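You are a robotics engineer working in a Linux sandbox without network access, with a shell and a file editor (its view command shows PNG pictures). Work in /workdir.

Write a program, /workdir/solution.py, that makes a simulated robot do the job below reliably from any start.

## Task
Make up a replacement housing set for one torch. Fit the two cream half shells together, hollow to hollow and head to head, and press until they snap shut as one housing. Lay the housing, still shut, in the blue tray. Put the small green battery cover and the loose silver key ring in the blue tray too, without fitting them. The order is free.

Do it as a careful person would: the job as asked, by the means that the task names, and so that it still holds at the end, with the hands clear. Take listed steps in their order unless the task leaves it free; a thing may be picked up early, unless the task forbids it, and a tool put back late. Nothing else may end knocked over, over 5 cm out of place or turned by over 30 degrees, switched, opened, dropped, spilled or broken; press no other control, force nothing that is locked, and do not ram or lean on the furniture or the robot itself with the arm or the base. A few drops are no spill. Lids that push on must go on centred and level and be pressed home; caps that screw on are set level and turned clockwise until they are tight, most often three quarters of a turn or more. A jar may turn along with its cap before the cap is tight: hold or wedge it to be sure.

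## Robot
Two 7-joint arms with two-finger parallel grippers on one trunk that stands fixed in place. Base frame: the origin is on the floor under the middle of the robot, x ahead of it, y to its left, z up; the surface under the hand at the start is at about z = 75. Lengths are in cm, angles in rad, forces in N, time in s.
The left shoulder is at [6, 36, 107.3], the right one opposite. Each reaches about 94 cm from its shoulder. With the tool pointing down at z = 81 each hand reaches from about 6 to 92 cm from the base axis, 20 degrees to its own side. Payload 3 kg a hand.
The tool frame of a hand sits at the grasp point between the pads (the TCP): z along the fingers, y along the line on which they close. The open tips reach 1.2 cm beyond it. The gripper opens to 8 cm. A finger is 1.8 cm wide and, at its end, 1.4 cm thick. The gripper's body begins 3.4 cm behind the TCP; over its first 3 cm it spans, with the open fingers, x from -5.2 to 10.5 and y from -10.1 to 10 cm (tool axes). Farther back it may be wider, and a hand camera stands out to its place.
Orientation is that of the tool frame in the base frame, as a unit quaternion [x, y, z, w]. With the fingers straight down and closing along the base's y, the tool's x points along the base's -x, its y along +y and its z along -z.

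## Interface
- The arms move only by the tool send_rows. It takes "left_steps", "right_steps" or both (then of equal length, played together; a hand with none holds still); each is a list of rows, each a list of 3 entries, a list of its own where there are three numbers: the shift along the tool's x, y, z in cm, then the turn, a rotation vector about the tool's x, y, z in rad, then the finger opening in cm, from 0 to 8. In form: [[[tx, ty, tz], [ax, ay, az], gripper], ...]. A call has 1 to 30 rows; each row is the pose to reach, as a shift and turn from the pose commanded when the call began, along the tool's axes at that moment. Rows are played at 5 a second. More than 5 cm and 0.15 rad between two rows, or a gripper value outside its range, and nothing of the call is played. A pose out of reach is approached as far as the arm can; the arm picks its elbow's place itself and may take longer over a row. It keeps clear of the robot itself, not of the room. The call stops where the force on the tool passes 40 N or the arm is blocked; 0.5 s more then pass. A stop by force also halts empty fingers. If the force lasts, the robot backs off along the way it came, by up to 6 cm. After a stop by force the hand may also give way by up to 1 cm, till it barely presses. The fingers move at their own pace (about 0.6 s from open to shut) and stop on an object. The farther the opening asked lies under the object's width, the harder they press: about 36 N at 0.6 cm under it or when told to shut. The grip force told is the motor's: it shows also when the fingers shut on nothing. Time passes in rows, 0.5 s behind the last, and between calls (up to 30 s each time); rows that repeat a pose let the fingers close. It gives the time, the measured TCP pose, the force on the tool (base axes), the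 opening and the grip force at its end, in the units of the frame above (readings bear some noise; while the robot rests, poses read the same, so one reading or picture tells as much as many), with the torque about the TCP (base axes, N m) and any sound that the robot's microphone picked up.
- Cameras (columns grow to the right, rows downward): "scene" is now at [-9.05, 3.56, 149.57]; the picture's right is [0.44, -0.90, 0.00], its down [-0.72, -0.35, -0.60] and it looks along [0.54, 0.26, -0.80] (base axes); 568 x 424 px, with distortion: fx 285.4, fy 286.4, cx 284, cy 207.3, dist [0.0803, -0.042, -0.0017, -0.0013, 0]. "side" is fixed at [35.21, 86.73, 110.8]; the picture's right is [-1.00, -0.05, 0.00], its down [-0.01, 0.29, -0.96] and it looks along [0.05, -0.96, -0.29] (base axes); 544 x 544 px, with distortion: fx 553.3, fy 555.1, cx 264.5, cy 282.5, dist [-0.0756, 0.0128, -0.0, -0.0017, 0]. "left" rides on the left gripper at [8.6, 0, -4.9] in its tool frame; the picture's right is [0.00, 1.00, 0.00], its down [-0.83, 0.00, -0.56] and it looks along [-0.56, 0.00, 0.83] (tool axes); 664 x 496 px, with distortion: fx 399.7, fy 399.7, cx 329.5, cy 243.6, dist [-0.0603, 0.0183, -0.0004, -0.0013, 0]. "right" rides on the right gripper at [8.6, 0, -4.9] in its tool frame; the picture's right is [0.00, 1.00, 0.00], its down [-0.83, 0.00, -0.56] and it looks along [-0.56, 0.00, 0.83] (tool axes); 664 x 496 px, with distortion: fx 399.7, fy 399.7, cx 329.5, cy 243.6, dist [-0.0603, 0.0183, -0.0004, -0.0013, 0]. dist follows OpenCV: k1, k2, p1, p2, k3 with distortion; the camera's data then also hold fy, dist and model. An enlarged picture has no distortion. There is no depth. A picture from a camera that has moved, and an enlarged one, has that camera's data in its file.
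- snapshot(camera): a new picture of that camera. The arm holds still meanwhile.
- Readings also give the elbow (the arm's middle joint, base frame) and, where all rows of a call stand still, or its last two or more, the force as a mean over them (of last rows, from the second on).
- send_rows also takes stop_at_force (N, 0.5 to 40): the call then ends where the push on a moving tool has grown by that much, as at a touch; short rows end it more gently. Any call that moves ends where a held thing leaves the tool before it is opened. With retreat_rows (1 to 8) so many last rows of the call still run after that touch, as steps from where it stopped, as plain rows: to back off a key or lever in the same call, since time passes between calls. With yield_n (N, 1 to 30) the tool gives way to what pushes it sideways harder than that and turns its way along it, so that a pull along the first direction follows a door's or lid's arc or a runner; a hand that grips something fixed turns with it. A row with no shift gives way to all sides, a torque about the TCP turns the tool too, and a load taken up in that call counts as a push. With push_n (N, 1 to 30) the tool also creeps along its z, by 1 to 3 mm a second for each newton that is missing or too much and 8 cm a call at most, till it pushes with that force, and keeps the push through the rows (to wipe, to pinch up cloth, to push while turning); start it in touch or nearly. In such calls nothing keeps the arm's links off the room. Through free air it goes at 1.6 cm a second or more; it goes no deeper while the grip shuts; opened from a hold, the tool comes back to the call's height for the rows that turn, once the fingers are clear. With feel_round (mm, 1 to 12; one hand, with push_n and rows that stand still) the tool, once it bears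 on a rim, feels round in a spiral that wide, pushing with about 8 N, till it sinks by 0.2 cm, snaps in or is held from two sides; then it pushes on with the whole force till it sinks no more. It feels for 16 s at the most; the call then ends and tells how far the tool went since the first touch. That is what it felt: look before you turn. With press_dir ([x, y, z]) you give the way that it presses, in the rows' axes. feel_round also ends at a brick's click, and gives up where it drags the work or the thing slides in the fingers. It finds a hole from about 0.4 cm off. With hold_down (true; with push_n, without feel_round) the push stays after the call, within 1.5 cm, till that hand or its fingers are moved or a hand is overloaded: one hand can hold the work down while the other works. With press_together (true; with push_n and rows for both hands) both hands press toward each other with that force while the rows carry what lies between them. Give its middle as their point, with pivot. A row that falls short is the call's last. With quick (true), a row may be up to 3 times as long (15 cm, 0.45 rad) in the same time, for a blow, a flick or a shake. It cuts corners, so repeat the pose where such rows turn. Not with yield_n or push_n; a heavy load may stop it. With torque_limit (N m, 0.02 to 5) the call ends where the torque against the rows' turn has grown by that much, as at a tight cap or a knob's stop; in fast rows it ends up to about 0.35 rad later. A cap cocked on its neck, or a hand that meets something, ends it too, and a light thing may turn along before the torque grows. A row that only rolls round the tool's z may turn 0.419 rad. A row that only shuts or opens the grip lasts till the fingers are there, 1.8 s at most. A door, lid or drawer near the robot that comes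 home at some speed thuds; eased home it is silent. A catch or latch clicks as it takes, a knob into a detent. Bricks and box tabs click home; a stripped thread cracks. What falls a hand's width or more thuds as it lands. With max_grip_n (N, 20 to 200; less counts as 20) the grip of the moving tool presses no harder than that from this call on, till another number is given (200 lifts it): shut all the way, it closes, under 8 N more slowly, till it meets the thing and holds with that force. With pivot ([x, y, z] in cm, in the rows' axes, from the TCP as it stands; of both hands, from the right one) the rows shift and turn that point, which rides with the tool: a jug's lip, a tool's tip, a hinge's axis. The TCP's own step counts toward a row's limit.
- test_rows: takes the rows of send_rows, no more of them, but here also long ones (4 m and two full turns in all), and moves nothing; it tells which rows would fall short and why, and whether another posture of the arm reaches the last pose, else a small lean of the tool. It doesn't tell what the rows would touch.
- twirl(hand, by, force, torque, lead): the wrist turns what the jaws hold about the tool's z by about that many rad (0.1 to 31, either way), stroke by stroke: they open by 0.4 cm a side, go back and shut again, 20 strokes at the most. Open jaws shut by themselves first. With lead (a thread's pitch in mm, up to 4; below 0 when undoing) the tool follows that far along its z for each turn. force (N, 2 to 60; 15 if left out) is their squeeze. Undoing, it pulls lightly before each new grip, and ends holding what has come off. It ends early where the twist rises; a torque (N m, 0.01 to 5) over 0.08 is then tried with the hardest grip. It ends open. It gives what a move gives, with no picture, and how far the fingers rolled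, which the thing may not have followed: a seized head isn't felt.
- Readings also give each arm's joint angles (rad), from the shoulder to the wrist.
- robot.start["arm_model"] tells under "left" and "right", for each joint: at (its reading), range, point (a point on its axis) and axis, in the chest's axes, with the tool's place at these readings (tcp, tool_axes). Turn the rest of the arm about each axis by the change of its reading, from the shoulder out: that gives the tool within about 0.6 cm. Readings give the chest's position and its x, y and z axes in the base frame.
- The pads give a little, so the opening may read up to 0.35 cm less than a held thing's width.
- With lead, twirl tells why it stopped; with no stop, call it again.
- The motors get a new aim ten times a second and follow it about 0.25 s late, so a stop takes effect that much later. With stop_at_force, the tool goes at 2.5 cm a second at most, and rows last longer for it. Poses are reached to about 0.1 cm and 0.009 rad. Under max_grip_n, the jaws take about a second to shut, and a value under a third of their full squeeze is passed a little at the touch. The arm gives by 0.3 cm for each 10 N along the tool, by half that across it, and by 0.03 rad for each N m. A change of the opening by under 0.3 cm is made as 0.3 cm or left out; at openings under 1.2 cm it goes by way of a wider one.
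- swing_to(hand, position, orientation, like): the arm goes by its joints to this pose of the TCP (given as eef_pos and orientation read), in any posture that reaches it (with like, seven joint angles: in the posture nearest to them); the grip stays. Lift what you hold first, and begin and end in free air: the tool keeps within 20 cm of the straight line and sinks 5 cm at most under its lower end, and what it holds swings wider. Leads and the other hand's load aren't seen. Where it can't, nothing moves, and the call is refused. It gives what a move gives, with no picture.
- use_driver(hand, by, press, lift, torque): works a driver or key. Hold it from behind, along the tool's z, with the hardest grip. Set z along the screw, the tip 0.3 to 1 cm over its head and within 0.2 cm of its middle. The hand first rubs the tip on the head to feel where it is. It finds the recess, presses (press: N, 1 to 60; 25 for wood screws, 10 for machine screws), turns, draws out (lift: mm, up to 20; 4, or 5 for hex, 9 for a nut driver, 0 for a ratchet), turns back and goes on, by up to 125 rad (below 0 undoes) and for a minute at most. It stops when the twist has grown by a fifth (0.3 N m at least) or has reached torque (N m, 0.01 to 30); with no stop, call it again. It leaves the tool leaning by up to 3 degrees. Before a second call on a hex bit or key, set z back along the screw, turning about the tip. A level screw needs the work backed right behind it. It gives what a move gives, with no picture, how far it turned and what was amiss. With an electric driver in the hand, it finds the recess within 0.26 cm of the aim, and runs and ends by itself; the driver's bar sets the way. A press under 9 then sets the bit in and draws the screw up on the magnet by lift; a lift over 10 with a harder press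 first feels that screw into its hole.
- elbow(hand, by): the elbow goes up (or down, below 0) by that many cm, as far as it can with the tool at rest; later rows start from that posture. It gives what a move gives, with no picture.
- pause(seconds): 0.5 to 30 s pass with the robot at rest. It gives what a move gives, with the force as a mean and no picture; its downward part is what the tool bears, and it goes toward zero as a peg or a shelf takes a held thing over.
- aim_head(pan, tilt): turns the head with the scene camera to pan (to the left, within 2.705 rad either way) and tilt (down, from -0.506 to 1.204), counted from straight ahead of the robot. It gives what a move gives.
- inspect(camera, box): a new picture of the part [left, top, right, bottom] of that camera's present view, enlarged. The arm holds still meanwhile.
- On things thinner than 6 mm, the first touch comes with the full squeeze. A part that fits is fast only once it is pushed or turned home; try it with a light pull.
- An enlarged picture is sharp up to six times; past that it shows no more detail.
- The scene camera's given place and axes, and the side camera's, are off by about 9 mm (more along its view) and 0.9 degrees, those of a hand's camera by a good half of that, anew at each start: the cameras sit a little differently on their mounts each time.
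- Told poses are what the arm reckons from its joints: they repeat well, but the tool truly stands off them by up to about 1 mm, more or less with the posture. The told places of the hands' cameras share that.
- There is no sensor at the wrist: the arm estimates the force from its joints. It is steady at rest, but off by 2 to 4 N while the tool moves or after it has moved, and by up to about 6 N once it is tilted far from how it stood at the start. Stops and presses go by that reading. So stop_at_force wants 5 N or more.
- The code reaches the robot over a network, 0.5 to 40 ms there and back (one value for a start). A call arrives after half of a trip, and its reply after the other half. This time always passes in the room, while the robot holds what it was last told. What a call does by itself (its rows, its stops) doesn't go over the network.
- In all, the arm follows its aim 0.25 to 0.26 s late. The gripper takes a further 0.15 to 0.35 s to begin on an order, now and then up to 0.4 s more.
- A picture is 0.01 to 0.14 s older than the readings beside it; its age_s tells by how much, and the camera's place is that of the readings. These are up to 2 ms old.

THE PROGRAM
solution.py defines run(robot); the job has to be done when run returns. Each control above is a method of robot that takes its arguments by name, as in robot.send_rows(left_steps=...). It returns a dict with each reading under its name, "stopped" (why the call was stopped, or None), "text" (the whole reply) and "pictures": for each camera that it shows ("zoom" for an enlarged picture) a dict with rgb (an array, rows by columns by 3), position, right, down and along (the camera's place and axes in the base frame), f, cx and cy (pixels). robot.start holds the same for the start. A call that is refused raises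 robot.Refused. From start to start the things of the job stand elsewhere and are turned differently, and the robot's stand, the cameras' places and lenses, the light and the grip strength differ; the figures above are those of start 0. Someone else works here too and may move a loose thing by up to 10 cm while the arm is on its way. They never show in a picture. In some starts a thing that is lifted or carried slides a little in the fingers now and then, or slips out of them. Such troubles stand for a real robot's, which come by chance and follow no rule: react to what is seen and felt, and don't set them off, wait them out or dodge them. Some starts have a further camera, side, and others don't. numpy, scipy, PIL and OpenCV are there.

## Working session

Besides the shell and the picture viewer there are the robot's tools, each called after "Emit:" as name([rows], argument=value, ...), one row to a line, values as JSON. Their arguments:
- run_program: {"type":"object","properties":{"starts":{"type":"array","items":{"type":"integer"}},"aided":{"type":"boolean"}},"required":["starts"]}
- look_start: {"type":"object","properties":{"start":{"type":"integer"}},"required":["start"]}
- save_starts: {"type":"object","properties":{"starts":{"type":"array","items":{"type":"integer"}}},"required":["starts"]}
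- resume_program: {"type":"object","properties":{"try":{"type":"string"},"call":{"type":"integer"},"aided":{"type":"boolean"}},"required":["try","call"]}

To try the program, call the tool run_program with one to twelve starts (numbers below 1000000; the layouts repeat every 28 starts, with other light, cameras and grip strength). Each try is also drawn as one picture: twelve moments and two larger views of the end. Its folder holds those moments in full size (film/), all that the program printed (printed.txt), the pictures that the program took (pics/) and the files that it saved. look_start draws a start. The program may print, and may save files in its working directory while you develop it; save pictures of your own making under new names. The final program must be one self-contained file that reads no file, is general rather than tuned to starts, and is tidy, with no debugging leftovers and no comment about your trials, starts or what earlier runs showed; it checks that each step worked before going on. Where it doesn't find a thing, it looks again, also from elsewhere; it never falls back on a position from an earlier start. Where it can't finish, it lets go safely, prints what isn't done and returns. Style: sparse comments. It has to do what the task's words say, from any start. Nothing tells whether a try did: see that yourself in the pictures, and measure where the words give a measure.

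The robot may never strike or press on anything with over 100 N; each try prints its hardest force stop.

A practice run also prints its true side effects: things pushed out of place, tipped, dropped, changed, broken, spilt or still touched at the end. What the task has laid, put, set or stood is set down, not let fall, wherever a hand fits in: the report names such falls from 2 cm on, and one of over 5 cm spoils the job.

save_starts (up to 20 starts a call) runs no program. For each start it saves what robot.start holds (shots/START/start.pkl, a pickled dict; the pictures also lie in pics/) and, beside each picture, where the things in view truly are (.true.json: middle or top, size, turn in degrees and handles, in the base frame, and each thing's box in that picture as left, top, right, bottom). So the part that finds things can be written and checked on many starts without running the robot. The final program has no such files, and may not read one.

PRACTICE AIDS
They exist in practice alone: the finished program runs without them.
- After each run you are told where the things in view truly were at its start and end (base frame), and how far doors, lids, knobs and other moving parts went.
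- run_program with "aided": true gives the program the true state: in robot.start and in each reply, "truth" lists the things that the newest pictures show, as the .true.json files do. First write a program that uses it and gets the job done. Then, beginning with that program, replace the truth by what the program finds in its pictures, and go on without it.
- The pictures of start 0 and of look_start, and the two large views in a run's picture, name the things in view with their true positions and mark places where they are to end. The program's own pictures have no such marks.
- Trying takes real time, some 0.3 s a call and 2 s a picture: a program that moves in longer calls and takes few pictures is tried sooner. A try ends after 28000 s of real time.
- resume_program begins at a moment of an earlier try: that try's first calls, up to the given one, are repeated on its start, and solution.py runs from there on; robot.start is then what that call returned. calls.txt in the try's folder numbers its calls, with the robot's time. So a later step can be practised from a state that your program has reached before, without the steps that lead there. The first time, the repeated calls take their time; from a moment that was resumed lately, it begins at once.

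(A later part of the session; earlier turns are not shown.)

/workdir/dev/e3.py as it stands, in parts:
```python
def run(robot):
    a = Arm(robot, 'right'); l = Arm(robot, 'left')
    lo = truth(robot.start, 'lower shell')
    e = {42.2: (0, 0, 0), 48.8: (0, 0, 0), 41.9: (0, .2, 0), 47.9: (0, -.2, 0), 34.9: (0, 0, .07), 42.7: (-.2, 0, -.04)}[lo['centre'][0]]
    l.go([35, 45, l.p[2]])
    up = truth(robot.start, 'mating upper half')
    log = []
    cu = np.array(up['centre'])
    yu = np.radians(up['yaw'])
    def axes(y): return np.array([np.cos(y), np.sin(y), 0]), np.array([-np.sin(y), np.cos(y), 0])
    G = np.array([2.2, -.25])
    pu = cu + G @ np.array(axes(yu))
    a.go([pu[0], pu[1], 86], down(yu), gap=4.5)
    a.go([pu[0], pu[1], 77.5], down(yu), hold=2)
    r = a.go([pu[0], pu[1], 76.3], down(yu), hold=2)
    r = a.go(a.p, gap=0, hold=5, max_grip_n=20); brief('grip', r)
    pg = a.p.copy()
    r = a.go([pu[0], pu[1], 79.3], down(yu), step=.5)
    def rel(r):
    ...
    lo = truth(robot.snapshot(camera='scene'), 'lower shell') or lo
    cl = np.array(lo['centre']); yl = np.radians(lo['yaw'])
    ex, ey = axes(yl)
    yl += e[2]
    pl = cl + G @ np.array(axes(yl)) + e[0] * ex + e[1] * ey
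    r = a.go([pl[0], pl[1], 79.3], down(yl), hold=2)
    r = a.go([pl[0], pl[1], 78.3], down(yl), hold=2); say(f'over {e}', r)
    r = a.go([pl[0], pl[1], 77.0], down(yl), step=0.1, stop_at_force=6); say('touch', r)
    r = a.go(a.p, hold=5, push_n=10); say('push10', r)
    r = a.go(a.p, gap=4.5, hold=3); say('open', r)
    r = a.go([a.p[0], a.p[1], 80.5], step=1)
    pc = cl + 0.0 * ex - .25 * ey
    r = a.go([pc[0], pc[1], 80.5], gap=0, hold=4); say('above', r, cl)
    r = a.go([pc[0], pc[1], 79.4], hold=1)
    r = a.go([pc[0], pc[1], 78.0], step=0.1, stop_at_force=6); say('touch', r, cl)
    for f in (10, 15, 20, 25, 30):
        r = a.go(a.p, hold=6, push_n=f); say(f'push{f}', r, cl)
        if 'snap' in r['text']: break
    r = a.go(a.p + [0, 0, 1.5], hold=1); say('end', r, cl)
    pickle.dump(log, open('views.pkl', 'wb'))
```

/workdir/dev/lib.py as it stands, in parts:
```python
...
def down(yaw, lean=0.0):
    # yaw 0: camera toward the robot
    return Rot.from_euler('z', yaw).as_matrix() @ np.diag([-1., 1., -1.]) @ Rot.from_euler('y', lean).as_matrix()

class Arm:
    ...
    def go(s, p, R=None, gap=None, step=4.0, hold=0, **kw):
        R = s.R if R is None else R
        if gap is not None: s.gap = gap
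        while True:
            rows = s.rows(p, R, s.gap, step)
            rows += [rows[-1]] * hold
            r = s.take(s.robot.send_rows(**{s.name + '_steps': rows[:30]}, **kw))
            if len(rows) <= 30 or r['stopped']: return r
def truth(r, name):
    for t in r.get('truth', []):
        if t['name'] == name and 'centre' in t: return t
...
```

Emit:
run_program(starts=[6,7,8,24], aided=true)

```text
start 6: the program ran to its end; ended at 39 s after 46 calls; force stops 0; side effects: lower shell is still touched; upper shell is still touched; picture: runs/010_start6/film.png
truly, at the start (base frame, cm): lower shell middle [41.9, -12.2, 75.7], turned 126.0 degrees; blue parts tray top [42.4, 28.4, 75.3], turned 98.0 degrees; battery cover middle [66.5, -7.4, 75.2], turned -137.0 degrees; blue parts tray middle [42.4, 28.4, 77.0], turned 98.0 degrees; key ring middle [61.3, -15.6, 75.1], turned 24.0 degrees; press lever middle [68.9, 26.2, 100.2], turned to -0.0 degrees (shut 0.0, open 100.0); press ram middle [74.0, 22.0, 91.0], slid to -0.0 (shut 0.0, open 5.2); light module middle [73.4, -21.1, 75.7], turned -131.0 degrees; light module middle [73.1, -26.9, 75.5], turned -96.0 degrees; mating upper half middle [52.8, -3.0, 75.7], turned 90.0 degrees; light module middle [76.6, -22.7, 75.7], turned -106.0 degrees; light module middle [77.3, -25.5, 75.7], turned 59.0 degrees; light module middle [77.0, -30.9, 75.5], turned -80.0 degrees; light module middle [81.3, -23.7, 75.7], turned -144.0 degrees; screw jar middle [61.0, 41.0, 78.0], turned 90.0 degrees; light module middle [81.5, -27.5, 75.7], turned -95.0 degrees
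truly, at the end (base frame, cm): lower shell middle [40.8, -12.9, 75.7], turned 126.0 degrees; blue parts tray top [42.4, 28.4, 75.3], turned 98.0 degrees; battery cover middle [66.5, -7.4, 75.2], turned -137.0 degrees; blue parts tray middle [42.4, 28.4, 77.0], turned 98.0 degrees; key ring middle [61.3, -15.6, 75.1], turned 24.0 degrees; mating upper half middle [39.6, -13.8, 76.5], turned 117.0 degrees; light module middle [73.4, -21.1, 75.7], turned -131.0 degrees; light module middle [73.1, -26.9, 75.5], turned -96.0 degrees; light module middle [76.6, -22.7, 75.7], turned -106.0 degrees; steel parts dish middle [45.0, 47.0, 76.7], turned 90.0 degrees; light module middle [77.3, -25.5, 75.7], turned 59.0 degrees; light module middle [77.0, -30.9, 75.5], turned -80.0 degrees; pliers middle [44.9, 58.8, 75.8], turned -180.0 degrees; press lever middle [68.9, 26.2, 100.2], turned to -0.0 degrees (shut 0.0, open 100.0); light module middle [81.3, -23.7, 75.7], turned -144.0 degrees; light module middle [83.0, -21.3, 75.8], turned -68.0 degrees
truly, parts that move: press lever turns from 0 (shut) to 100 (open) degrees: -0 at the start, -0 to -0 on the way, -0 at the end; press ram slides from 0 (shut) to 52 (open) mm: -0 at the start, -0 to -0 on the way, -0 at the end
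grip 10.4 [53.08, -0.79, 76.37] [0.1, 1.0, -0.3] 2.4 19.5 None []
over (0, 0.2, 0) 78.29 [-0.8, 0.6, 0.7] 2.4 ([0.04, 0.22, 1.9], -1.0, 0, 4) [] 
touch 77.7 [-0.2, 0.5, 0.9] 2.4 ([0.01, 0.36, 1.3], 0.0, 1, 3) [] stopped in row 10 (right hand): the force on the tool changed by as mu
push10 77.69 [-3.0, -0.7, 11.6] 2.4 ([0.01, 0.36, 1.3], 1.0, 1, 3) [] 
open 77.69 [0.5, 0.8, -0.2] 4.51 ([-0.29, 1.82, 0.3], -18.0, 15, 23) [] 
above 80.5 [-0.3, 1.5, -1.1] 1.5 ([-0.29, 1.82, 0.3], -18.0, 15, 23) [] 
touch 78.01 [-0.7, -0.3, -0.1] 0.0 ([-0.29, 1.82, 0.3], -18.0, 15, 22) [] 
push10 76.96 [0.4, -0.1, 9.0] 0.0 ([0.2, 1.46, 0.6], -14.0, 53, 35) [] 
push15 76.93 [-0.2, -0.5, 14.9] 0.0 ([-0.02, 1.5, 0.6], -10.0, 54, 36) [] 
push20 76.91 [-1.4, -1.5, 20.9] 0.0 ([-0.02, 1.5, 0.6], -9.0, 54, 37) [] 
push25 76.89 [-2.4, -2.3, 26.6] 0.0 ([0.04, 1.58, 0.6], -10.0, 54, 38) [] 
push30 76.89 [-0.8, -2.6, 29.0] 0.0 ([0.12, 1.52, 0.6], -10.0, 54, 38) [] 
end 77.31 [1.0, 0.2, -1.2] 0.0 ([-0.02, 1.5, 0.8], -9.0, 42, 9) []

start 7: the program ran to its end; ended at 39 s after 43 calls; force stops 0; side effects: none; picture: runs/010_start7/film.png
truly, at the start (base frame, cm): lower shell middle [47.9, -11.0, 75.7], turned 13.0 degrees; blue parts tray top [47.0, 16.1, 75.3], turned 135.0 degrees; battery cover middle [69.2, -9.3, 75.2], turned -138.0 degrees; blue parts tray middle [47.0, 16.1, 77.0], turned 135.0 degrees; key ring middle [68.1, -22.5, 75.1], turned -165.0 degrees; press lever middle [73.9, 21.2, 100.2], turned to -0.0 degrees (shut 0.0, open 100.0); press ram middle [79.0, 17.0, 91.0], slid to -0.0 (shut 0.0, open 5.2); screw jar middle [66.0, 36.0, 78.0], turned 90.0 degrees; mating upper half middle [57.8, -8.0, 75.7], turned 90.0 degrees; torch button middle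 [73.0, 31.2, 76.4], slid to -0.0 (shut 0.0, open 0.1); steel parts dish middle [50.0, 42.0, 76.7], turned 90.0 degrees; torch middle [74.0, 32.0, 76.2], turned 159.0 degrees; light module middle [78.4, -26.1, 75.7], turned -131.0 degrees; light module middle [78.1, -32.0, 75.5], turned -96.0 degrees; light module middle [81.6, -27.7, 75.7], turned -106.0 degrees; light module middle [82.3, -30.5, 75.7], turned 59.0 degrees
truly, at the end (base frame, cm): lower shell middle [47.7, -9.6, 75.7], turned 16.0 degrees; blue parts tray top [47.0, 16.1, 75.3], turned 135.0 degrees; battery cover middle [69.2, -9.3, 75.2], turned -138.0 degrees; blue parts tray middle [47.0, 16.1, 77.0], turned 135.0 degrees; key ring middle [68.1, -22.5, 75.1], turned -165.0 degrees; mating upper half middle [47.5, -9.2, 76.8], turned 16.0 degrees; steel parts dish middle [50.0, 42.0, 76.7], turned 90.0 degrees; pliers middle [49.9, 53.8, 75.8], turned 180.0 degrees; light module middle [78.4, -26.1, 75.7], turned -131.0 degrees; light module middle [78.1, -32.0, 75.5], turned -96.0 degrees; light module middle [81.6, -27.7, 75.7], turned -106.0 degrees; light module middle [82.3, -30.5, 75.7], turned 59.0 degrees; screw jar middle [66.0, 36.0, 78.0], turned 90.0 degrees; light module middle [82.0, -35.9, 75.5], turned -80.0 degrees; light module middle [86.3, -28.7, 75.7], turned -144.0 degrees; light module middle [88.0, -26.3, 75.8], turned -68.0 degrees
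truly, parts that move: press lever turns from 0 (shut) to 100 (open) degrees: -0 at the start, -0 to -0 on the way, -0 at the end; press ram slides from 0 (shut) to 52 (open) mm: -0 at the start, -0 to -0 on the way, -0 at the end; torch button slides from 0 (shut) to 1 (open) mm: -0 at the start, -0 to -0 on the way, -0 at the end
grip 10.9 [58.07, -5.8, 76.34] [-0.3, 0.5, 3.8] 2.44 17.2 None []
over (0, -0.2, 0) 78.28 [0.7, 0.4, 3.2] 2.44 ([-0.02, -0.1, 1.9], -1.0, 1, 4) [] 
touch 77.75 [-0.8, 0.0, 4.5] 2.44 ([-0.07, 0.12, 1.4], 0.0, 0, 2) [] stopped in row 9 (right hand): the force on the tool changed by as muc
push10 77.67 [-0.4, 0.2, 9.4] 2.44 ([0.0, 0.0, 1.3], 0.0, 0, 2) [] 
open 77.63 [-0.5, -0.9, 3.7] 4.54 ([-0.08, 0.53, 1.2], 0.0, 22, 22) [] 
above 80.46 [0.6, -0.2, 1.5] 1.53 ([-0.08, 0.53, 1.2], 0.0, 22, 22) [] 
touch 78.81 [0.2, -0.5, 3.4] 0.0 ([-0.08, 0.53, 1.2], 0.0, 22, 22) [] stopped in row 10 (right hand): the force on the tool changed by as mu
push10 78.63 [-0.3, 0.0, 9.0] 0.0 ([-0.07, -0.29, 1.3], 0.0, 14, 14) [] 
push15 78.57 [0.0, 0.8, 13.5] 0.0 ([0.05, -0.22, 1.3], 0.0, 11, 11) [] 
push20 78.55 [-1.6, 1.5, 20.1] 0.0 ([-0.04, -0.19, 1.3], 0.0, 9, 8) [] 
push25 78.42 [-2.4, 1.8, 25.5] 0.0 ([-0.04, -0.19, 1.2], 0.0, 8, 8) ['heard: snap'] 
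end 78.96 [0.2, 0.2, 0.1] 0.0 ([-0.1, 0.43, 1.1], 0.0, 22, 22) []

start 8: the program ran to its end; ended at 40 s after 46 calls; force stops 0; side effects: none; picture: runs/010_start8/film.png
truly, at the start (base frame, cm): lower shell middle [34.9, -20.2, 75.7], turned 59.0 degrees; blue parts tray top [40.5, 24.1, 75.3], turned 76.0 degrees; battery cover middle [64.9, -10.0, 75.2], turned -140.0 degrees; blue parts tray middle [40.5, 24.1, 77.0], turned 76.0 degrees; key ring middle [64.0, -23.2, 75.1], turned 138.0 degrees; press lever middle [68.9, 21.2, 100.2], turned to -0.0 degrees (shut 0.0, open 100.0); press ram middle [74.0, 17.0, 91.0], slid to -0.0 (shut 0.0, open 5.2); screw jar middle [61.0, 36.0, 78.0], turned 90.0 degrees; torch button middle [68.0, 31.3, 76.4], slid to -0.0 (shut 0.0, open 0.1); torch middle [69.0, 32.0, 76.2], turned 159.0 degrees; steel parts dish middle [45.0, 42.0, 76.7], turned 90.0 degrees; mating upper half middle [52.8, -8.0, 75.7], turned 90.0 degrees; tester power slider middle [85.3, 34.9, 81.7], slid to 0.0 (shut 0.0, open 1.0); light module middle [73.4, -26.1, 75.7], turned -131.0 degrees; kitchen scale middle [71.0, 49.0, 75.9], turned 90.0 degrees; light module middle [73.1, -31.9, 75.5], turned -96.0 degrees
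truly, at the end (base frame, cm): lower shell middle [31.8, -19.9, 75.7], turned 92.0 degrees; blue parts tray top [40.5, 24.1, 75.3], turned 76.0 degrees; battery cover middle [64.9, -10.0, 75.2], turned -140.0 degrees; blue parts tray middle [40.5, 24.1, 77.0], turned 76.0 degrees; key ring middle [64.0, -23.2, 75.1], turned 138.0 degrees; mating upper half middle [31.2, -19.9, 76.9], turned 79.0 degrees; steel parts dish middle [45.0, 42.0, 76.7], turned 90.0 degrees; pliers middle [44.9, 53.8, 75.8], turned -180.0 degrees; screw jar middle [61.0, 36.0, 78.0], turned 90.0 degrees; light module middle [73.4, -26.1, 75.7], turned -131.0 degrees; light module middle [73.1, -31.9, 75.5], turned -96.0 degrees; press lever middle [68.9, 21.2, 100.2], turned to -0.0 degrees (shut 0.0, open 100.0); light module middle [76.6, -27.7, 75.7], turned -106.0 degrees; light module middle [77.3, -30.5, 75.7], turned 59.0 degrees; torch button middle [68.0, 31.3, 76.4], slid to -0.0 (shut 0.0, open 0.1); torch middle [69.0, 32.0, 76.2], turned 159.0 degrees
truly, parts that move: press lever turns from 0 (shut) to 100 (open) degrees: -0 at the start, -0 to -0 on the way, -0 at the end; press ram slides from 0 (shut) to 52 (open) mm: -0 at the start, -0 to -0 on the way, -0 at the end; torch button slides from 0 (shut) to 1 (open) mm: -0 at the start, -0 to -0 on the way, -0 at the end; tester power slider slides from 0 (shut) to 10 (open) mm: 0 at the start, 0 to 0 on the way, 0 at the end
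grip 11.4 [53.04, -5.78, 76.3] [0.3, 0.5, -0.3] 2.46 21.3 None []
over (0, 0, 0.07) 78.25 [0.8, 0.5, -1.2] 2.46 ([0.05, -0.09, 1.9], 4.0, 0, 4) [] 
touch 77.7 [0.7, 0.2, -0.9] 2.46 ([0.0, 0.0, 1.4], -11.0, 0, 2) [] stopped in row 8 (right hand): the force on the tool changed by as muc
push10 77.67 [-0.4, 1.1, 10.1] 2.46 ([0.0, 0.0, 1.4], -11.0, 0, 2) [] 
open 77.69 [0.1, 0.1, -2.0] 4.46 ([-0.09, 0.53, 1.2], -13.0, 23, 22) [] 
above 80.53 [0.4, 0.6, -0.7] 2.06 ([-0.09, 0.53, 1.2], -13.0, 23, 22) [] 
touch 78.77 [-0.6, 0.5, 0.7] 0.0 ([0.05, -0.09, 1.3], -13.0, 6, 7) [] stopped in row 10 (right hand): the force on the tool changed by as mu
push10 76.93 [0.7, 1.0, 1.3] 0.0 ([-0.31, 0.51, 1.2], -13.0, 24, 23) [] 
push15 76.23 [-2.5, -2.9, 16.4] 0.0 ([-0.31, 0.51, 1.2], -13.0, 24, 23) [] 
push20 76.23 [-3.1, -3.2, 19.4] 0.0 ([-0.31, 0.51, 1.2], -13.0, 24, 23) [] 
push25 76.23 [-4.4, -4.1, 25.8] 0.0 ([-0.31, 0.51, 1.2], -13.0, 24, 23) [] 
push30 76.23 [-5.2, -4.1, 28.7] 0.0 ([-0.31, 0.51, 1.2], -13.0, 24, 23) [] 
end 76.77 [0.8, 0.0, -0.9] 0.0 ([-0.31, 0.51, 1.2], -13.0, 24, 23) []

start 24: the program ran to its end; ended at 38 s after 43 calls; force stops 0; side effects: none; picture: runs/010_start24/film.png
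truly, at the start (base frame, cm): lower shell middle [42.7, -17.5, 75.7], turned 94.0 degrees; blue parts tray top [40.3, 28.1, 75.3], turned 67.0 degrees; battery cover middle [67.6, -19.3, 75.2], turned 32.0 degrees; blue parts tray middle [40.3, 28.1, 77.0], turned 67.0 degrees; key ring middle [61.4, -14.5, 75.1], turned 31.0 degrees; press lever middle [68.9, 26.2, 100.2], turned to -0.0 degrees (shut 0.0, open 100.0); press ram middle [74.0, 22.0, 91.0], slid to -0.0 (shut 0.0, open 5.2); screw jar middle [61.0, 41.0, 78.0], turned 90.0 degrees; torch button middle [68.0, 36.3, 76.4], slid to -0.0 (shut 0.0, open 0.1); torch middle [69.0, 37.0, 76.2], turned 159.0 degrees; steel parts dish middle [45.0, 47.0, 76.7], turned 90.0 degrees; light module middle [73.1, -26.9, 75.5], turned -96.0 degrees; light module middle [73.4, -21.1, 75.7], turned -131.0 degrees; mating upper half middle [52.8, -3.0, 75.7], turned 90.0 degrees; light module middle [77.3, -25.5, 75.7], turned 59.0 degrees; light module middle [77.0, -30.9, 75.5], turned -80.0 degrees
truly, at the end (base frame, cm): lower shell middle [41.6, -17.6, 75.7], turned 93.0 degrees; blue parts tray top [40.3, 28.1, 75.3], turned 67.0 degrees; battery cover middle [67.6, -19.3, 75.2], turned 32.0 degrees; blue parts tray middle [40.3, 28.1, 77.0], turned 67.0 degrees; key ring middle [61.4, -14.5, 75.1], turned 31.0 degrees; mating upper half middle [41.2, -17.6, 76.8], turned 93.0 degrees; steel parts dish middle [45.0, 47.0, 76.7], turned 90.0 degrees; light module middle [73.4, -21.1, 75.7], turned -131.0 degrees; light module middle [73.1, -26.9, 75.5], turned -96.0 degrees; light module middle [76.6, -22.7, 75.7], turned -106.0 degrees; pliers middle [44.9, 58.8, 75.8], turned -180.0 degrees; light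 module middle [77.3, -25.5, 75.7], turned 59.0 degrees; screw jar middle [61.0, 41.0, 78.0], turned 90.0 degrees; press lever middle [68.9, 26.2, 100.2], turned to -0.0 degrees (shut 0.0, open 100.0); light module middle [81.3, -23.7, 75.7], turned -144.0 degrees; light module middle [83.0, -21.3, 75.8], turned -68.0 degrees
truly, parts that move: press lever turns from 0 (shut) to 100 (open) degrees: -0 at the start, -0 to -0 on the way, -0 at the end; press ram slides from 0 (shut) to 52 (open) mm: -0 at the start, -0 to -0 on the way, -0 at the end; torch button slides from 0 (shut) to 1 (open) mm: -0 at the start, -0 to -0 on the way, -0 at the end
grip 10.9 [53.04, -0.82, 76.29] [0.1, -0.4, 1.5] 2.49 17.8 None []
over (-0.2, 0, -0.04) 78.26 [-0.3, 0.0, 0.7] 2.49 ([-0.2, 0.01, 1.9], -3.0, 0, 4) [] 
touch 77.68 [-1.6, 0.4, 2.0] 2.49 ([-0.1, 0.01, 1.4], 1.0, 1, 2) [] stopped in row 9 (right hand): the force on the tool changed by as muc
push10 77.58 [-1.1, -0.3, 9.8] 2.49 ([0.0, 0.0, 1.3], 1.0, 1, 2) [] 
open 77.66 [-1.7, 0.7, 1.1] 4.48 ([0.03, 0.5, 1.2], 0.0, 22, 22) [] 
above 80.5 [-0.4, 0.6, 0.1] 2.09 ([0.03, 0.5, 1.2], 0.0, 22, 22) [] 
touch 78.79 [-0.9, -0.8, 2.3] 0.0 ([0.03, 0.5, 1.2], 0.0, 22, 22) [] stopped in row 11 (right hand): the force on the tool changed by as mu
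push10 78.75 [0.0, -1.6, 9.8] 0.0 ([-0.07, 0.41, 1.2], 0.0, 19, 19) [] 
push15 78.69 [1.5, -1.2, 14.5] 0.0 ([0.03, 0.4, 1.2], 0.0, 15, 15) [] 
push20 78.61 [1.3, -1.8, 18.7] 0.0 ([0.01, 0.1, 1.3], 0.0, 5, 5) [] 
push25 78.46 [0.4, -2.6, 24.7] 0.0 ([-0.09, 0.11, 1.1], 0.0, 4, 4) ['heard: snap'] 
end 79.0 [-0.9, -0.4, -0.2] 0.0 ([0.03, 0.4, 1.1], 0.0, 22, 22) []
```

```bash
cd /workdir; python3 - <<'E'
s=open('dev/e3.py').read()
i=s.index("    r = a.go(a.p, hold=5, push_n=10)"); j=s.index("    for f in (10,")
s=s[:i]+s[j:]
s=s.replace("{42.2: (0, 0, 0), 48.8: (0, 0, 0), 41.9: (0, .2, 0), 47.9: (0, -.2, 0), 34.9: (0, 0, .07), 42.7: (-.2, 0, -.04)}","{41.9: (0, -.1, 0), 47.9: (0, -.2, 0), 34.9: (0, -.1, 0), 42.7: (-.15, -.1, 0)}")
s=s.replace("G = np.array([2.2, -.25])","G = np.array([2.1, -.25])")
open('dev/e3.py','w').write(s)
E
cat dev/lib.py dev/e3.py > solution.py
```

```text
(no output)
```

Emit:
run_program(starts=[6,8,24], aided=true)

```text
start 6: the program ran to its end; ended at 29 s after 32 calls; force stops 0; side effects: lower shell is still touched; upper shell is still touched; picture: runs/011_start6/film.png
truly, at the start (base frame, cm): lower shell middle [41.9, -12.2, 75.7], turned 126.0 degrees; blue parts tray top [42.4, 28.4, 75.3], turned 98.0 degrees; battery cover middle [66.5, -7.4, 75.2], turned -137.0 degrees; blue parts tray middle [42.4, 28.4, 77.0], turned 98.0 degrees; key ring middle [61.3, -15.6, 75.1], turned 24.0 degrees; press lever middle [68.9, 26.2, 100.2], turned to -0.0 degrees (shut 0.0, open 100.0); press ram middle [74.0, 22.0, 91.0], slid to -0.0 (shut 0.0, open 5.2); light module middle [73.4, -21.1, 75.7], turned -131.0 degrees; light module middle [73.1, -26.9, 75.5], turned -96.0 degrees; mating upper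 half middle [52.8, -3.0, 75.7], turned 90.0 degrees; light module middle [76.6, -22.7, 75.7], turned -106.0 degrees; light module middle [77.3, -25.5, 75.7], turned 59.0 degrees; light module middle [77.0, -30.9, 75.5], turned -80.0 degrees; light module middle [81.3, -23.7, 75.7], turned -144.0 degrees; screw jar middle [61.0, 41.0, 78.0], turned 90.0 degrees; light module middle [81.5, -27.5, 75.7], turned -95.0 degrees
truly, at the end (base frame, cm): lower shell middle [42.0, -12.8, 75.7], turned 167.0 degrees; blue parts tray top [42.4, 28.4, 75.3], turned 98.0 degrees; battery cover middle [66.5, -7.4, 75.2], turned -137.0 degrees; blue parts tray middle [42.4, 28.4, 77.0], turned 98.0 degrees; key ring middle [61.3, -15.6, 75.1], turned 24.0 degrees; mating upper half middle [41.8, -11.6, 77.6], turned 126.0 degrees; light module middle [73.4, -21.1, 75.7], turned -131.0 degrees; light module middle [73.1, -26.9, 75.5], turned -96.0 degrees; steel parts dish middle [45.0, 47.0, 76.7], turned 90.0 degrees; light module middle [76.6, -22.7, 75.7], turned -106.0 degrees; light module middle [77.3, -25.5, 75.7], turned 59.0 degrees; pliers middle [44.9, 58.8, 75.8], turned -180.0 degrees; press lever middle [68.9, 26.2, 100.2], turned to -0.0 degrees (shut 0.0, open 100.0); light module middle [77.0, -30.9, 75.5], turned -80.0 degrees; screw jar middle [61.0, 41.0, 78.0], turned 90.0 degrees; light module middle [81.3, -23.7, 75.7], turned -144.0 degrees
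truly, parts that move: press lever turns from 0 (shut) to 100 (open) degrees: -0 at the start, -0 to -0 on the way, -0 at the end; press ram slides from 0 (shut) to 52 (open) mm: -0 at the start, -0 to -0 on the way, -0 at the end
grip 10.4 [53.0, -0.86, 76.34] [-0.4, 0.5, -0.7] 2.43 19.5 None []
over (0, -0.1, 0) 78.35 [-1.1, -0.1, 0.6] 2.43 ([-0.06, -0.08, 2.0], 1.0, 0, 4) [] 
touch 77.63 [-0.7, 0.0, -0.3] 2.43 ([0.22, -0.04, 1.4], -44.0, 4, 4) [] stopped in row 11 (right hand): the force on the tool changed by as mu
push10 77.43 [-1.0, 1.3, 9.4] 2.4 ([0.3, -0.1, 1.5], -44.0, 11, 10) [] 
push15 76.98 [-2.1, 1.6, 13.6] 2.4 ([0.63, -0.33, 1.4], -44.0, 26, 24) [] 
push20 76.94 [-2.3, 0.9, 19.5] 2.4 ([0.71, -0.39, 1.4], -44.0, 27, 26) [] 
push25 76.93 [-1.3, 0.4, 24.7] 2.4 ([0.71, -0.39, 1.3], -44.0, 28, 26) [] 
push30 76.9 [-1.7, 0.4, 29.6] 2.4 ([0.71, -0.39, 1.3], -44.0, 29, 27) [] 
end 77.3 [-0.5, 0.8, -1.0] 2.4 ([1.09, -0.54, 1.9], -41.0, 28, 12) []

start 8: the program ran to its end; ended at 29 s after 32 calls; force stops 0; side effects: upper shell is still touched; picture: runs/011_start8/film.png
truly, at the start (base frame, cm): lower shell middle [34.9, -20.2, 75.7], turned 59.0 degrees; blue parts tray top [40.5, 24.1, 75.3], turned 76.0 degrees; battery cover middle [64.9, -10.0, 75.2], turned -140.0 degrees; blue parts tray middle [40.5, 24.1, 77.0], turned 76.0 degrees; key ring middle [64.0, -23.2, 75.1], turned 138.0 degrees; press lever middle [68.9, 21.2, 100.2], turned to -0.0 degrees (shut 0.0, open 100.0); press ram middle [74.0, 17.0, 91.0], slid to -0.0 (shut 0.0, open 5.2); screw jar middle [61.0, 36.0, 78.0], turned 90.0 degrees; torch button middle [68.0, 31.3, 76.4], slid to -0.0 (shut 0.0, open 0.1); torch middle [69.0, 32.0, 76.2],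 turned 159.0 degrees; steel parts dish middle [45.0, 42.0, 76.7], turned 90.0 degrees; mating upper half middle [52.8, -8.0, 75.7], turned 90.0 degrees; tester power slider middle [85.3, 34.9, 81.7], slid to 0.0 (shut 0.0, open 1.0); light module middle [73.4, -26.1, 75.7], turned -131.0 degrees; kitchen scale middle [71.0, 49.0, 75.9], turned 90.0 degrees; light module middle [73.1, -31.9, 75.5], turned -96.0 degrees
truly, at the end (base frame, cm): lower shell middle [35.0, -20.2, 75.7], turned 63.0 degrees; blue parts tray top [40.5, 24.1, 75.3], turned 76.0 degrees; battery cover middle [64.9, -10.0, 75.2], turned -140.0 degrees; blue parts tray middle [40.5, 24.1, 77.0], turned 76.0 degrees; key ring middle [64.0, -23.2, 75.1], turned 138.0 degrees; mating upper half middle [35.1, -20.1, 77.8], turned 58.0 degrees; steel parts dish middle [45.0, 42.0, 76.7], turned 90.0 degrees; pliers middle [44.9, 53.8, 75.8], turned -180.0 degrees; screw jar middle [61.0, 36.0, 78.0], turned 90.0 degrees; light module middle [73.4, -26.1, 75.7], turned -131.0 degrees; light module middle [73.1, -31.9, 75.5], turned -96.0 degrees; press lever middle [68.9, 21.2, 100.2], turned to -0.0 degrees (shut 0.0, open 100.0); light module middle [76.6, -27.7, 75.7], turned -106.0 degrees; light module middle [77.3, -30.5, 75.7], turned 59.0 degrees; torch button middle [68.0, 31.3, 76.4], slid to -0.0 (shut 0.0, open 0.1); light module middle [77.0, -35.9, 75.5], turned -80.0 degrees
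truly, parts that move: press lever turns from 0 (shut) to 100 (open) degrees: -0 at the start, -0 to -0 on the way, -0 at the end; press ram slides from 0 (shut) to 52 (open) mm: -0 at the start, -0 to -0 on the way, -0 at the end; torch button slides from 0 (shut) to 1 (open) mm: -0 at the start, -0 to -0 on the way, -0 at the end; tester power slider slides from 0 (shut) to 10 (open) mm: 0 at the start, 0 to 0 on the way, 0 at the end
grip 11.4 [53.03, -5.91, 76.33] [0.2, 0.4, 0.2] 2.42 21.4 None []
over (0, -0.1, 0) 78.28 [0.8, 0.9, -1.8] 2.42 ([0.05, -0.09, 1.9], 0.0, 0, 4) [] 
touch 77.75 [0.3, 0.5, -1.1] 2.42 ([0.02, -0.22, 1.4], 0.0, 1, 3) [] stopped in row 7 (right hand): the force on the tool changed by as muc
push10 77.67 [0.2, 0.0, 9.4] 2.42 ([0.02, -0.22, 1.5], 0.0, 4, 4) [] 
push15 77.44 [-0.6, -0.5, 12.8] 2.44 ([0.19, -0.12, 1.7], -4.0, 12, 4) [] 
push20 77.42 [-1.3, -1.5, 19.5] 2.44 ([0.33, -0.15, 1.8], -4.0, 12, 4) [] 
push25 77.41 [-0.9, -0.1, 24.8] 2.44 ([0.33, -0.15, 1.8], -4.0, 13, 3) [] 
push30 77.4 [-1.7, -0.5, 27.9] 2.44 ([0.33, -0.15, 1.8], -4.0, 13, 4) [] 
end 77.8 [0.3, 0.0, -0.9] 2.44 ([0.14, -0.03, 2.1], -5.0, 14, 4) []

start 24: the program ran to its end; ended at 29 s after 32 calls; force stops 1, the hardest at 40 N; side effects: upper shell tipped; picture: runs/011_start24/film.png
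truly, at the start (base frame, cm): lower shell middle [42.7, -17.5, 75.7], turned 94.0 degrees; blue parts tray top [40.3, 28.1, 75.3], turned 67.0 degrees; battery cover middle [67.6, -19.3, 75.2], turned 32.0 degrees; blue parts tray middle [40.3, 28.1, 77.0], turned 67.0 degrees; key ring middle [61.4, -14.5, 75.1], turned 31.0 degrees; press lever middle [68.9, 26.2, 100.2], turned to -0.0 degrees (shut 0.0, open 100.0); press ram middle [74.0, 22.0, 91.0], slid to -0.0 (shut 0.0, open 5.2); screw jar middle [61.0, 41.0, 78.0], turned 90.0 degrees; torch button middle [68.0, 36.3, 76.4], slid to -0.0 (shut 0.0, open 0.1); torch middle [69.0, 37.0, 76.2], turned 159.0 degrees; steel parts dish middle [45.0, 47.0, 76.7], turned 90.0 degrees; light module middle [73.1, -26.9, 75.5], turned -96.0 degrees; light module middle [73.4, -21.1, 75.7], turned -131.0 degrees; mating upper half middle [52.8, -3.0, 75.7], turned 90.0 degrees; light module middle [77.3, -25.5, 75.7], turned 59.0 degrees; light module middle [77.0, -30.9, 75.5], turned -80.0 degrees
truly, at the end (base frame, cm): lower shell middle [42.3, -18.2, 75.7], turned 97.0 degrees; blue parts tray top [40.3, 28.1, 75.3], turned 67.0 degrees; battery cover middle [67.6, -19.3, 75.2], turned 32.0 degrees; blue parts tray middle [40.3, 28.1, 77.0], turned 67.0 degrees; key ring middle [61.4, -14.5, 75.1], turned 31.0 degrees; mating upper half middle [39.2, -19.3, 75.9], turned 18.0 degrees; steel parts dish middle [45.0, 47.0, 76.7], turned 90.0 degrees; light module middle [73.4, -21.1, 75.7], turned -131.0 degrees; light module middle [73.1, -26.9, 75.5], turned -96.0 degrees; pliers middle [44.9, 58.8, 75.8], turned -180.0 degrees; light module middle [76.6, -22.7, 75.7], turned -106.0 degrees; light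 module middle [77.3, -25.5, 75.7], turned 59.0 degrees; screw jar middle [61.0, 41.0, 78.0], turned 90.0 degrees; press lever middle [68.9, 26.2, 100.2], turned to -0.0 degrees (shut 0.0, open 100.0); light module middle [81.3, -23.7, 75.7], turned -144.0 degrees; light module middle [83.0, -21.3, 75.8], turned -68.0 degrees
truly, parts that move: press lever turns from 0 (shut) to 100 (open) degrees: -0 at the start, -0 to -0 on the way, -0 at the end; press ram slides from 0 (shut) to 52 (open) mm: -0 at the start, -0 to -0 on the way, -0 at the end; torch button slides from 0 (shut) to 1 (open) mm: -0 at the start, -0 to -0 on the way, -0 at the end
grip 10.9 [53.01, -0.92, 76.25] [-0.1, -0.1, 1.4] 2.49 17.7 None []
over (-0.15, -0.1, 0) 78.29 [-0.3, 0.0, 0.7] 2.49 ([-0.11, -0.09, 2.0], 0.0, 0, 4) [] 
touch 77.66 [-1.4, 0.6, 2.6] 2.49 ([0.0, 0.0, 1.4], -1.0, 0, 2) [] stopped in row 10 (right hand): the force on the tool changed by as mu
push10 77.56 [-0.8, -0.6, 9.6] 2.49 ([0.0, 0.0, 1.4], 0.0, 2, 2) [] 
push15 77.51 [-1.9, -1.5, 14.9] 2.49 ([-0.1, 0.01, 1.3], 0.0, 2, 2) [] 
push20 77.49 [-3.1, -2.0, 20.1] 2.49 ([0.0, 0.0, 1.3], 0.0, 2, 2) [] 
push25 77.48 [-4.7, -0.6, 23.3] 2.49 ([0.0, 0.0, 1.3], 0.0, 2, 2) [] 
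push30 77.14 [-0.2, -1.1, 0.5] 1.69 ([-0.61, 1.25, 0.9], -65.0, 145, 22) [] stopped in row 4 (right hand): the force on the tool passed its limit 
end 78.65 [-0.6, -0.4, 0.1] 0.0 ([-0.88, 3.17, 0.2], -79.0, 164, 22) []
```

```bash
cd /workdir; cat > dev/e5.py <<'E'
def run(robot):
    a = Arm(robot, 'right'); l = Arm(robot, 'left')
    l.go(l.p + [-14, 0, 0]); l.go([30, 55, 110])
    out = []
    for n, yaws, views in [('mating upper half', np.linspace(-1.2, 4.2, 13), [(88, 14), (62, 14), (40, 15), (20, 24)]), ('lower shell', np.linspace(-1.2, 4.0, 7), [(88, 14), (62, 14), (35, 17)])]:
        c = np.array(truth(robot.start, n)['centre'])
        for yaw in yaws:
            for el, d in views:
                R = down(yaw, np.radians(el) - np.radians(55.8))
                along = R @ np.array([-.5625, 0, .8268])
                p = c - d * along - R @ np.array([8.6, 0, -4.9])
                if el == 88: a.go([p[0], p[1], 88], R)
                r = a.go(p, R, hold=3)
                if np.linalg.norm(a.p - p) > 1: print('miss', n, yaw, el); continue
                h = 4.4 * 400 / d
                z = robot.inspect(camera='right', box=[int(330 - h), int(244 - .8 * h), int(330 + h), int(244 + .8 * h)])['pictures']['zoom']
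                out.append((n, yaw, el, z))
            a.go([a.p[0], a.p[1], 89])
    pickle.dump(out, open('views.pkl', 'wb'))
E
cat dev/lib.py dev/e5.py > solution.py; python3 - <<'E'
import sys; sys.path.insert(0,'/workdir/dev')
from lib import *
for el in (88,40,20):
    R=down(0,np.radians(el-55.8)); print(R@[-.5625,0,.8268])
E
```

```text
[ 0.03540155  0.         -0.99937542]
[ 0.76636893  0.         -0.6424042 ]
[ 0.9398664   0.         -0.34154887]
```

Emit:
run_program(starts=[0], aided=true)

```text
start 0: the program ran to its end; ended at 196 s after 177 calls; force stops 0; side effects: none; picture: runs/012_start0/film.png
truly, at the start (base frame, cm): lower shell middle [42.2, -9.7, 75.7], turned 148.0 degrees; blue parts tray top [37.8, 18.3, 75.3], turned -134.0 degrees; battery cover middle [59.9, -0.7, 75.2], turned -172.0 degrees; blue parts tray middle [37.8, 18.3, 77.0], turned -134.0 degrees; key ring middle [55.2, -6.7, 75.1], turned 157.0 degrees; press lever middle [63.9, 31.2, 100.2], turned to -0.0 degrees (shut 0.0, open 100.0); press ram middle [69.0, 27.0, 91.0], slid to -0.0 (shut 0.0, open 5.2); screw jar middle [56.0, 46.0, 78.0], turned 90.0 degrees; torch button middle [63.0, 41.2, 76.4], slid to -0.0 (shut 0.0, open 0.1); torch middle [64.0, 42.0, 76.2], turned 159.0 degrees; tester power slider middle [80.3, 44.9, 81.7], slid to 0.0 (shut 0.0, open 1.0); light module middle [68.4, -16.1, 75.7], turned -131.0 degrees; light module middle [68.1, -22.0, 75.5], turned -96.0 degrees; light tester middle [86.0, 42.0, 78.1], turned 90.0 degrees; mating upper half middle [47.8, 2.0, 75.7], turned 90.0 degrees; light module middle [71.6, -17.7, 75.7], turned -106.0 degrees
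truly, at the end (base frame, cm): lower shell middle [38.7, -14.2, 75.7], turned 147.0 degrees; blue parts tray top [37.8, 18.3, 75.3], turned -134.0 degrees; battery cover middle [59.9, -0.7, 75.2], turned -172.0 degrees; blue parts tray middle [37.8, 18.3, 77.0], turned -134.0 degrees; key ring middle [55.2, -6.7, 75.1], turned 157.0 degrees; mating upper half middle [47.8, 2.0, 75.7], turned 90.0 degrees; light module middle [68.4, -16.1, 75.7], turned -131.0 degrees; light module middle [68.1, -22.0, 75.5], turned -96.0 degrees; light module middle [71.6, -17.7, 75.7], turned -106.0 degrees; light module middle [72.3, -20.5, 75.7], turned 59.0 degrees; steel parts dish middle [40.0, 52.0, 76.7], turned 90.0 degrees; light module middle [72.0, -25.9, 75.5], turned -80.0 degrees; light module middle [76.3, -18.7, 75.7], turned -144.0 degrees; pliers middle [39.9, 63.8, 75.8], turned 180.0 degrees; light module middle [79.8, -10.3, 75.5], turned 100.0 degrees; light module middle [76.5, -22.5, 75.7], turned -95.0 degrees
truly, parts that move: press lever turns from 0 (shut) to 100 (open) degrees: -0 at the start, -0 to -0 on the way, -0 at the end; press ram slides from 0 (shut) to 52 (open) mm: -0 at the start, -0 to -0 on the way, -0 at the end; torch button slides from 0 (shut) to 1 (open) mm: -0 at the start, -0 to -0 on the way, -0 at the end; tester power slider slides from 0 (shut) to 10 (open) mm: 0 at the start, 0 to 0 on the way, 0 at the end
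miss mating upper half 3.75 20
miss lower shell -1.2 88
miss lower shell -0.33333333333333326 88
miss lower shell -0.33333333333333326 62
miss lower shell -0.33333333333333326 35
miss lower shell 0.5333333333333334 88
miss lower shell 0.5333333333333334 62
miss lower shell 0.5333333333333334 35
miss lower shell 1.4000000000000001 88
miss lower shell 1.4000000000000001 62
miss lower shell 1.4000000000000001 35
```

```bash
cd /workdir; python3 - <<'E'
import pickle,cv2,numpy as np
o=pickle.load(open('runs/012_start0/views.pkl','rb'))
print(len(o))
ims=[cv2.resize(z['rgb'][:,:,::-1],(300,225)) for n,y,e,z in o]
sel=[0,1,2,3,12,13,14,15,24,25,26,27,36,37,38,39,51,52,53,54,56,58,60,61]
ims=[ims[i] for i in sel]
cv2.imwrite('dev/m.png',np.vstack([np.hstack(ims[i:i+4]) for i in range(0,24,4)]))
E
```

```text
62
```

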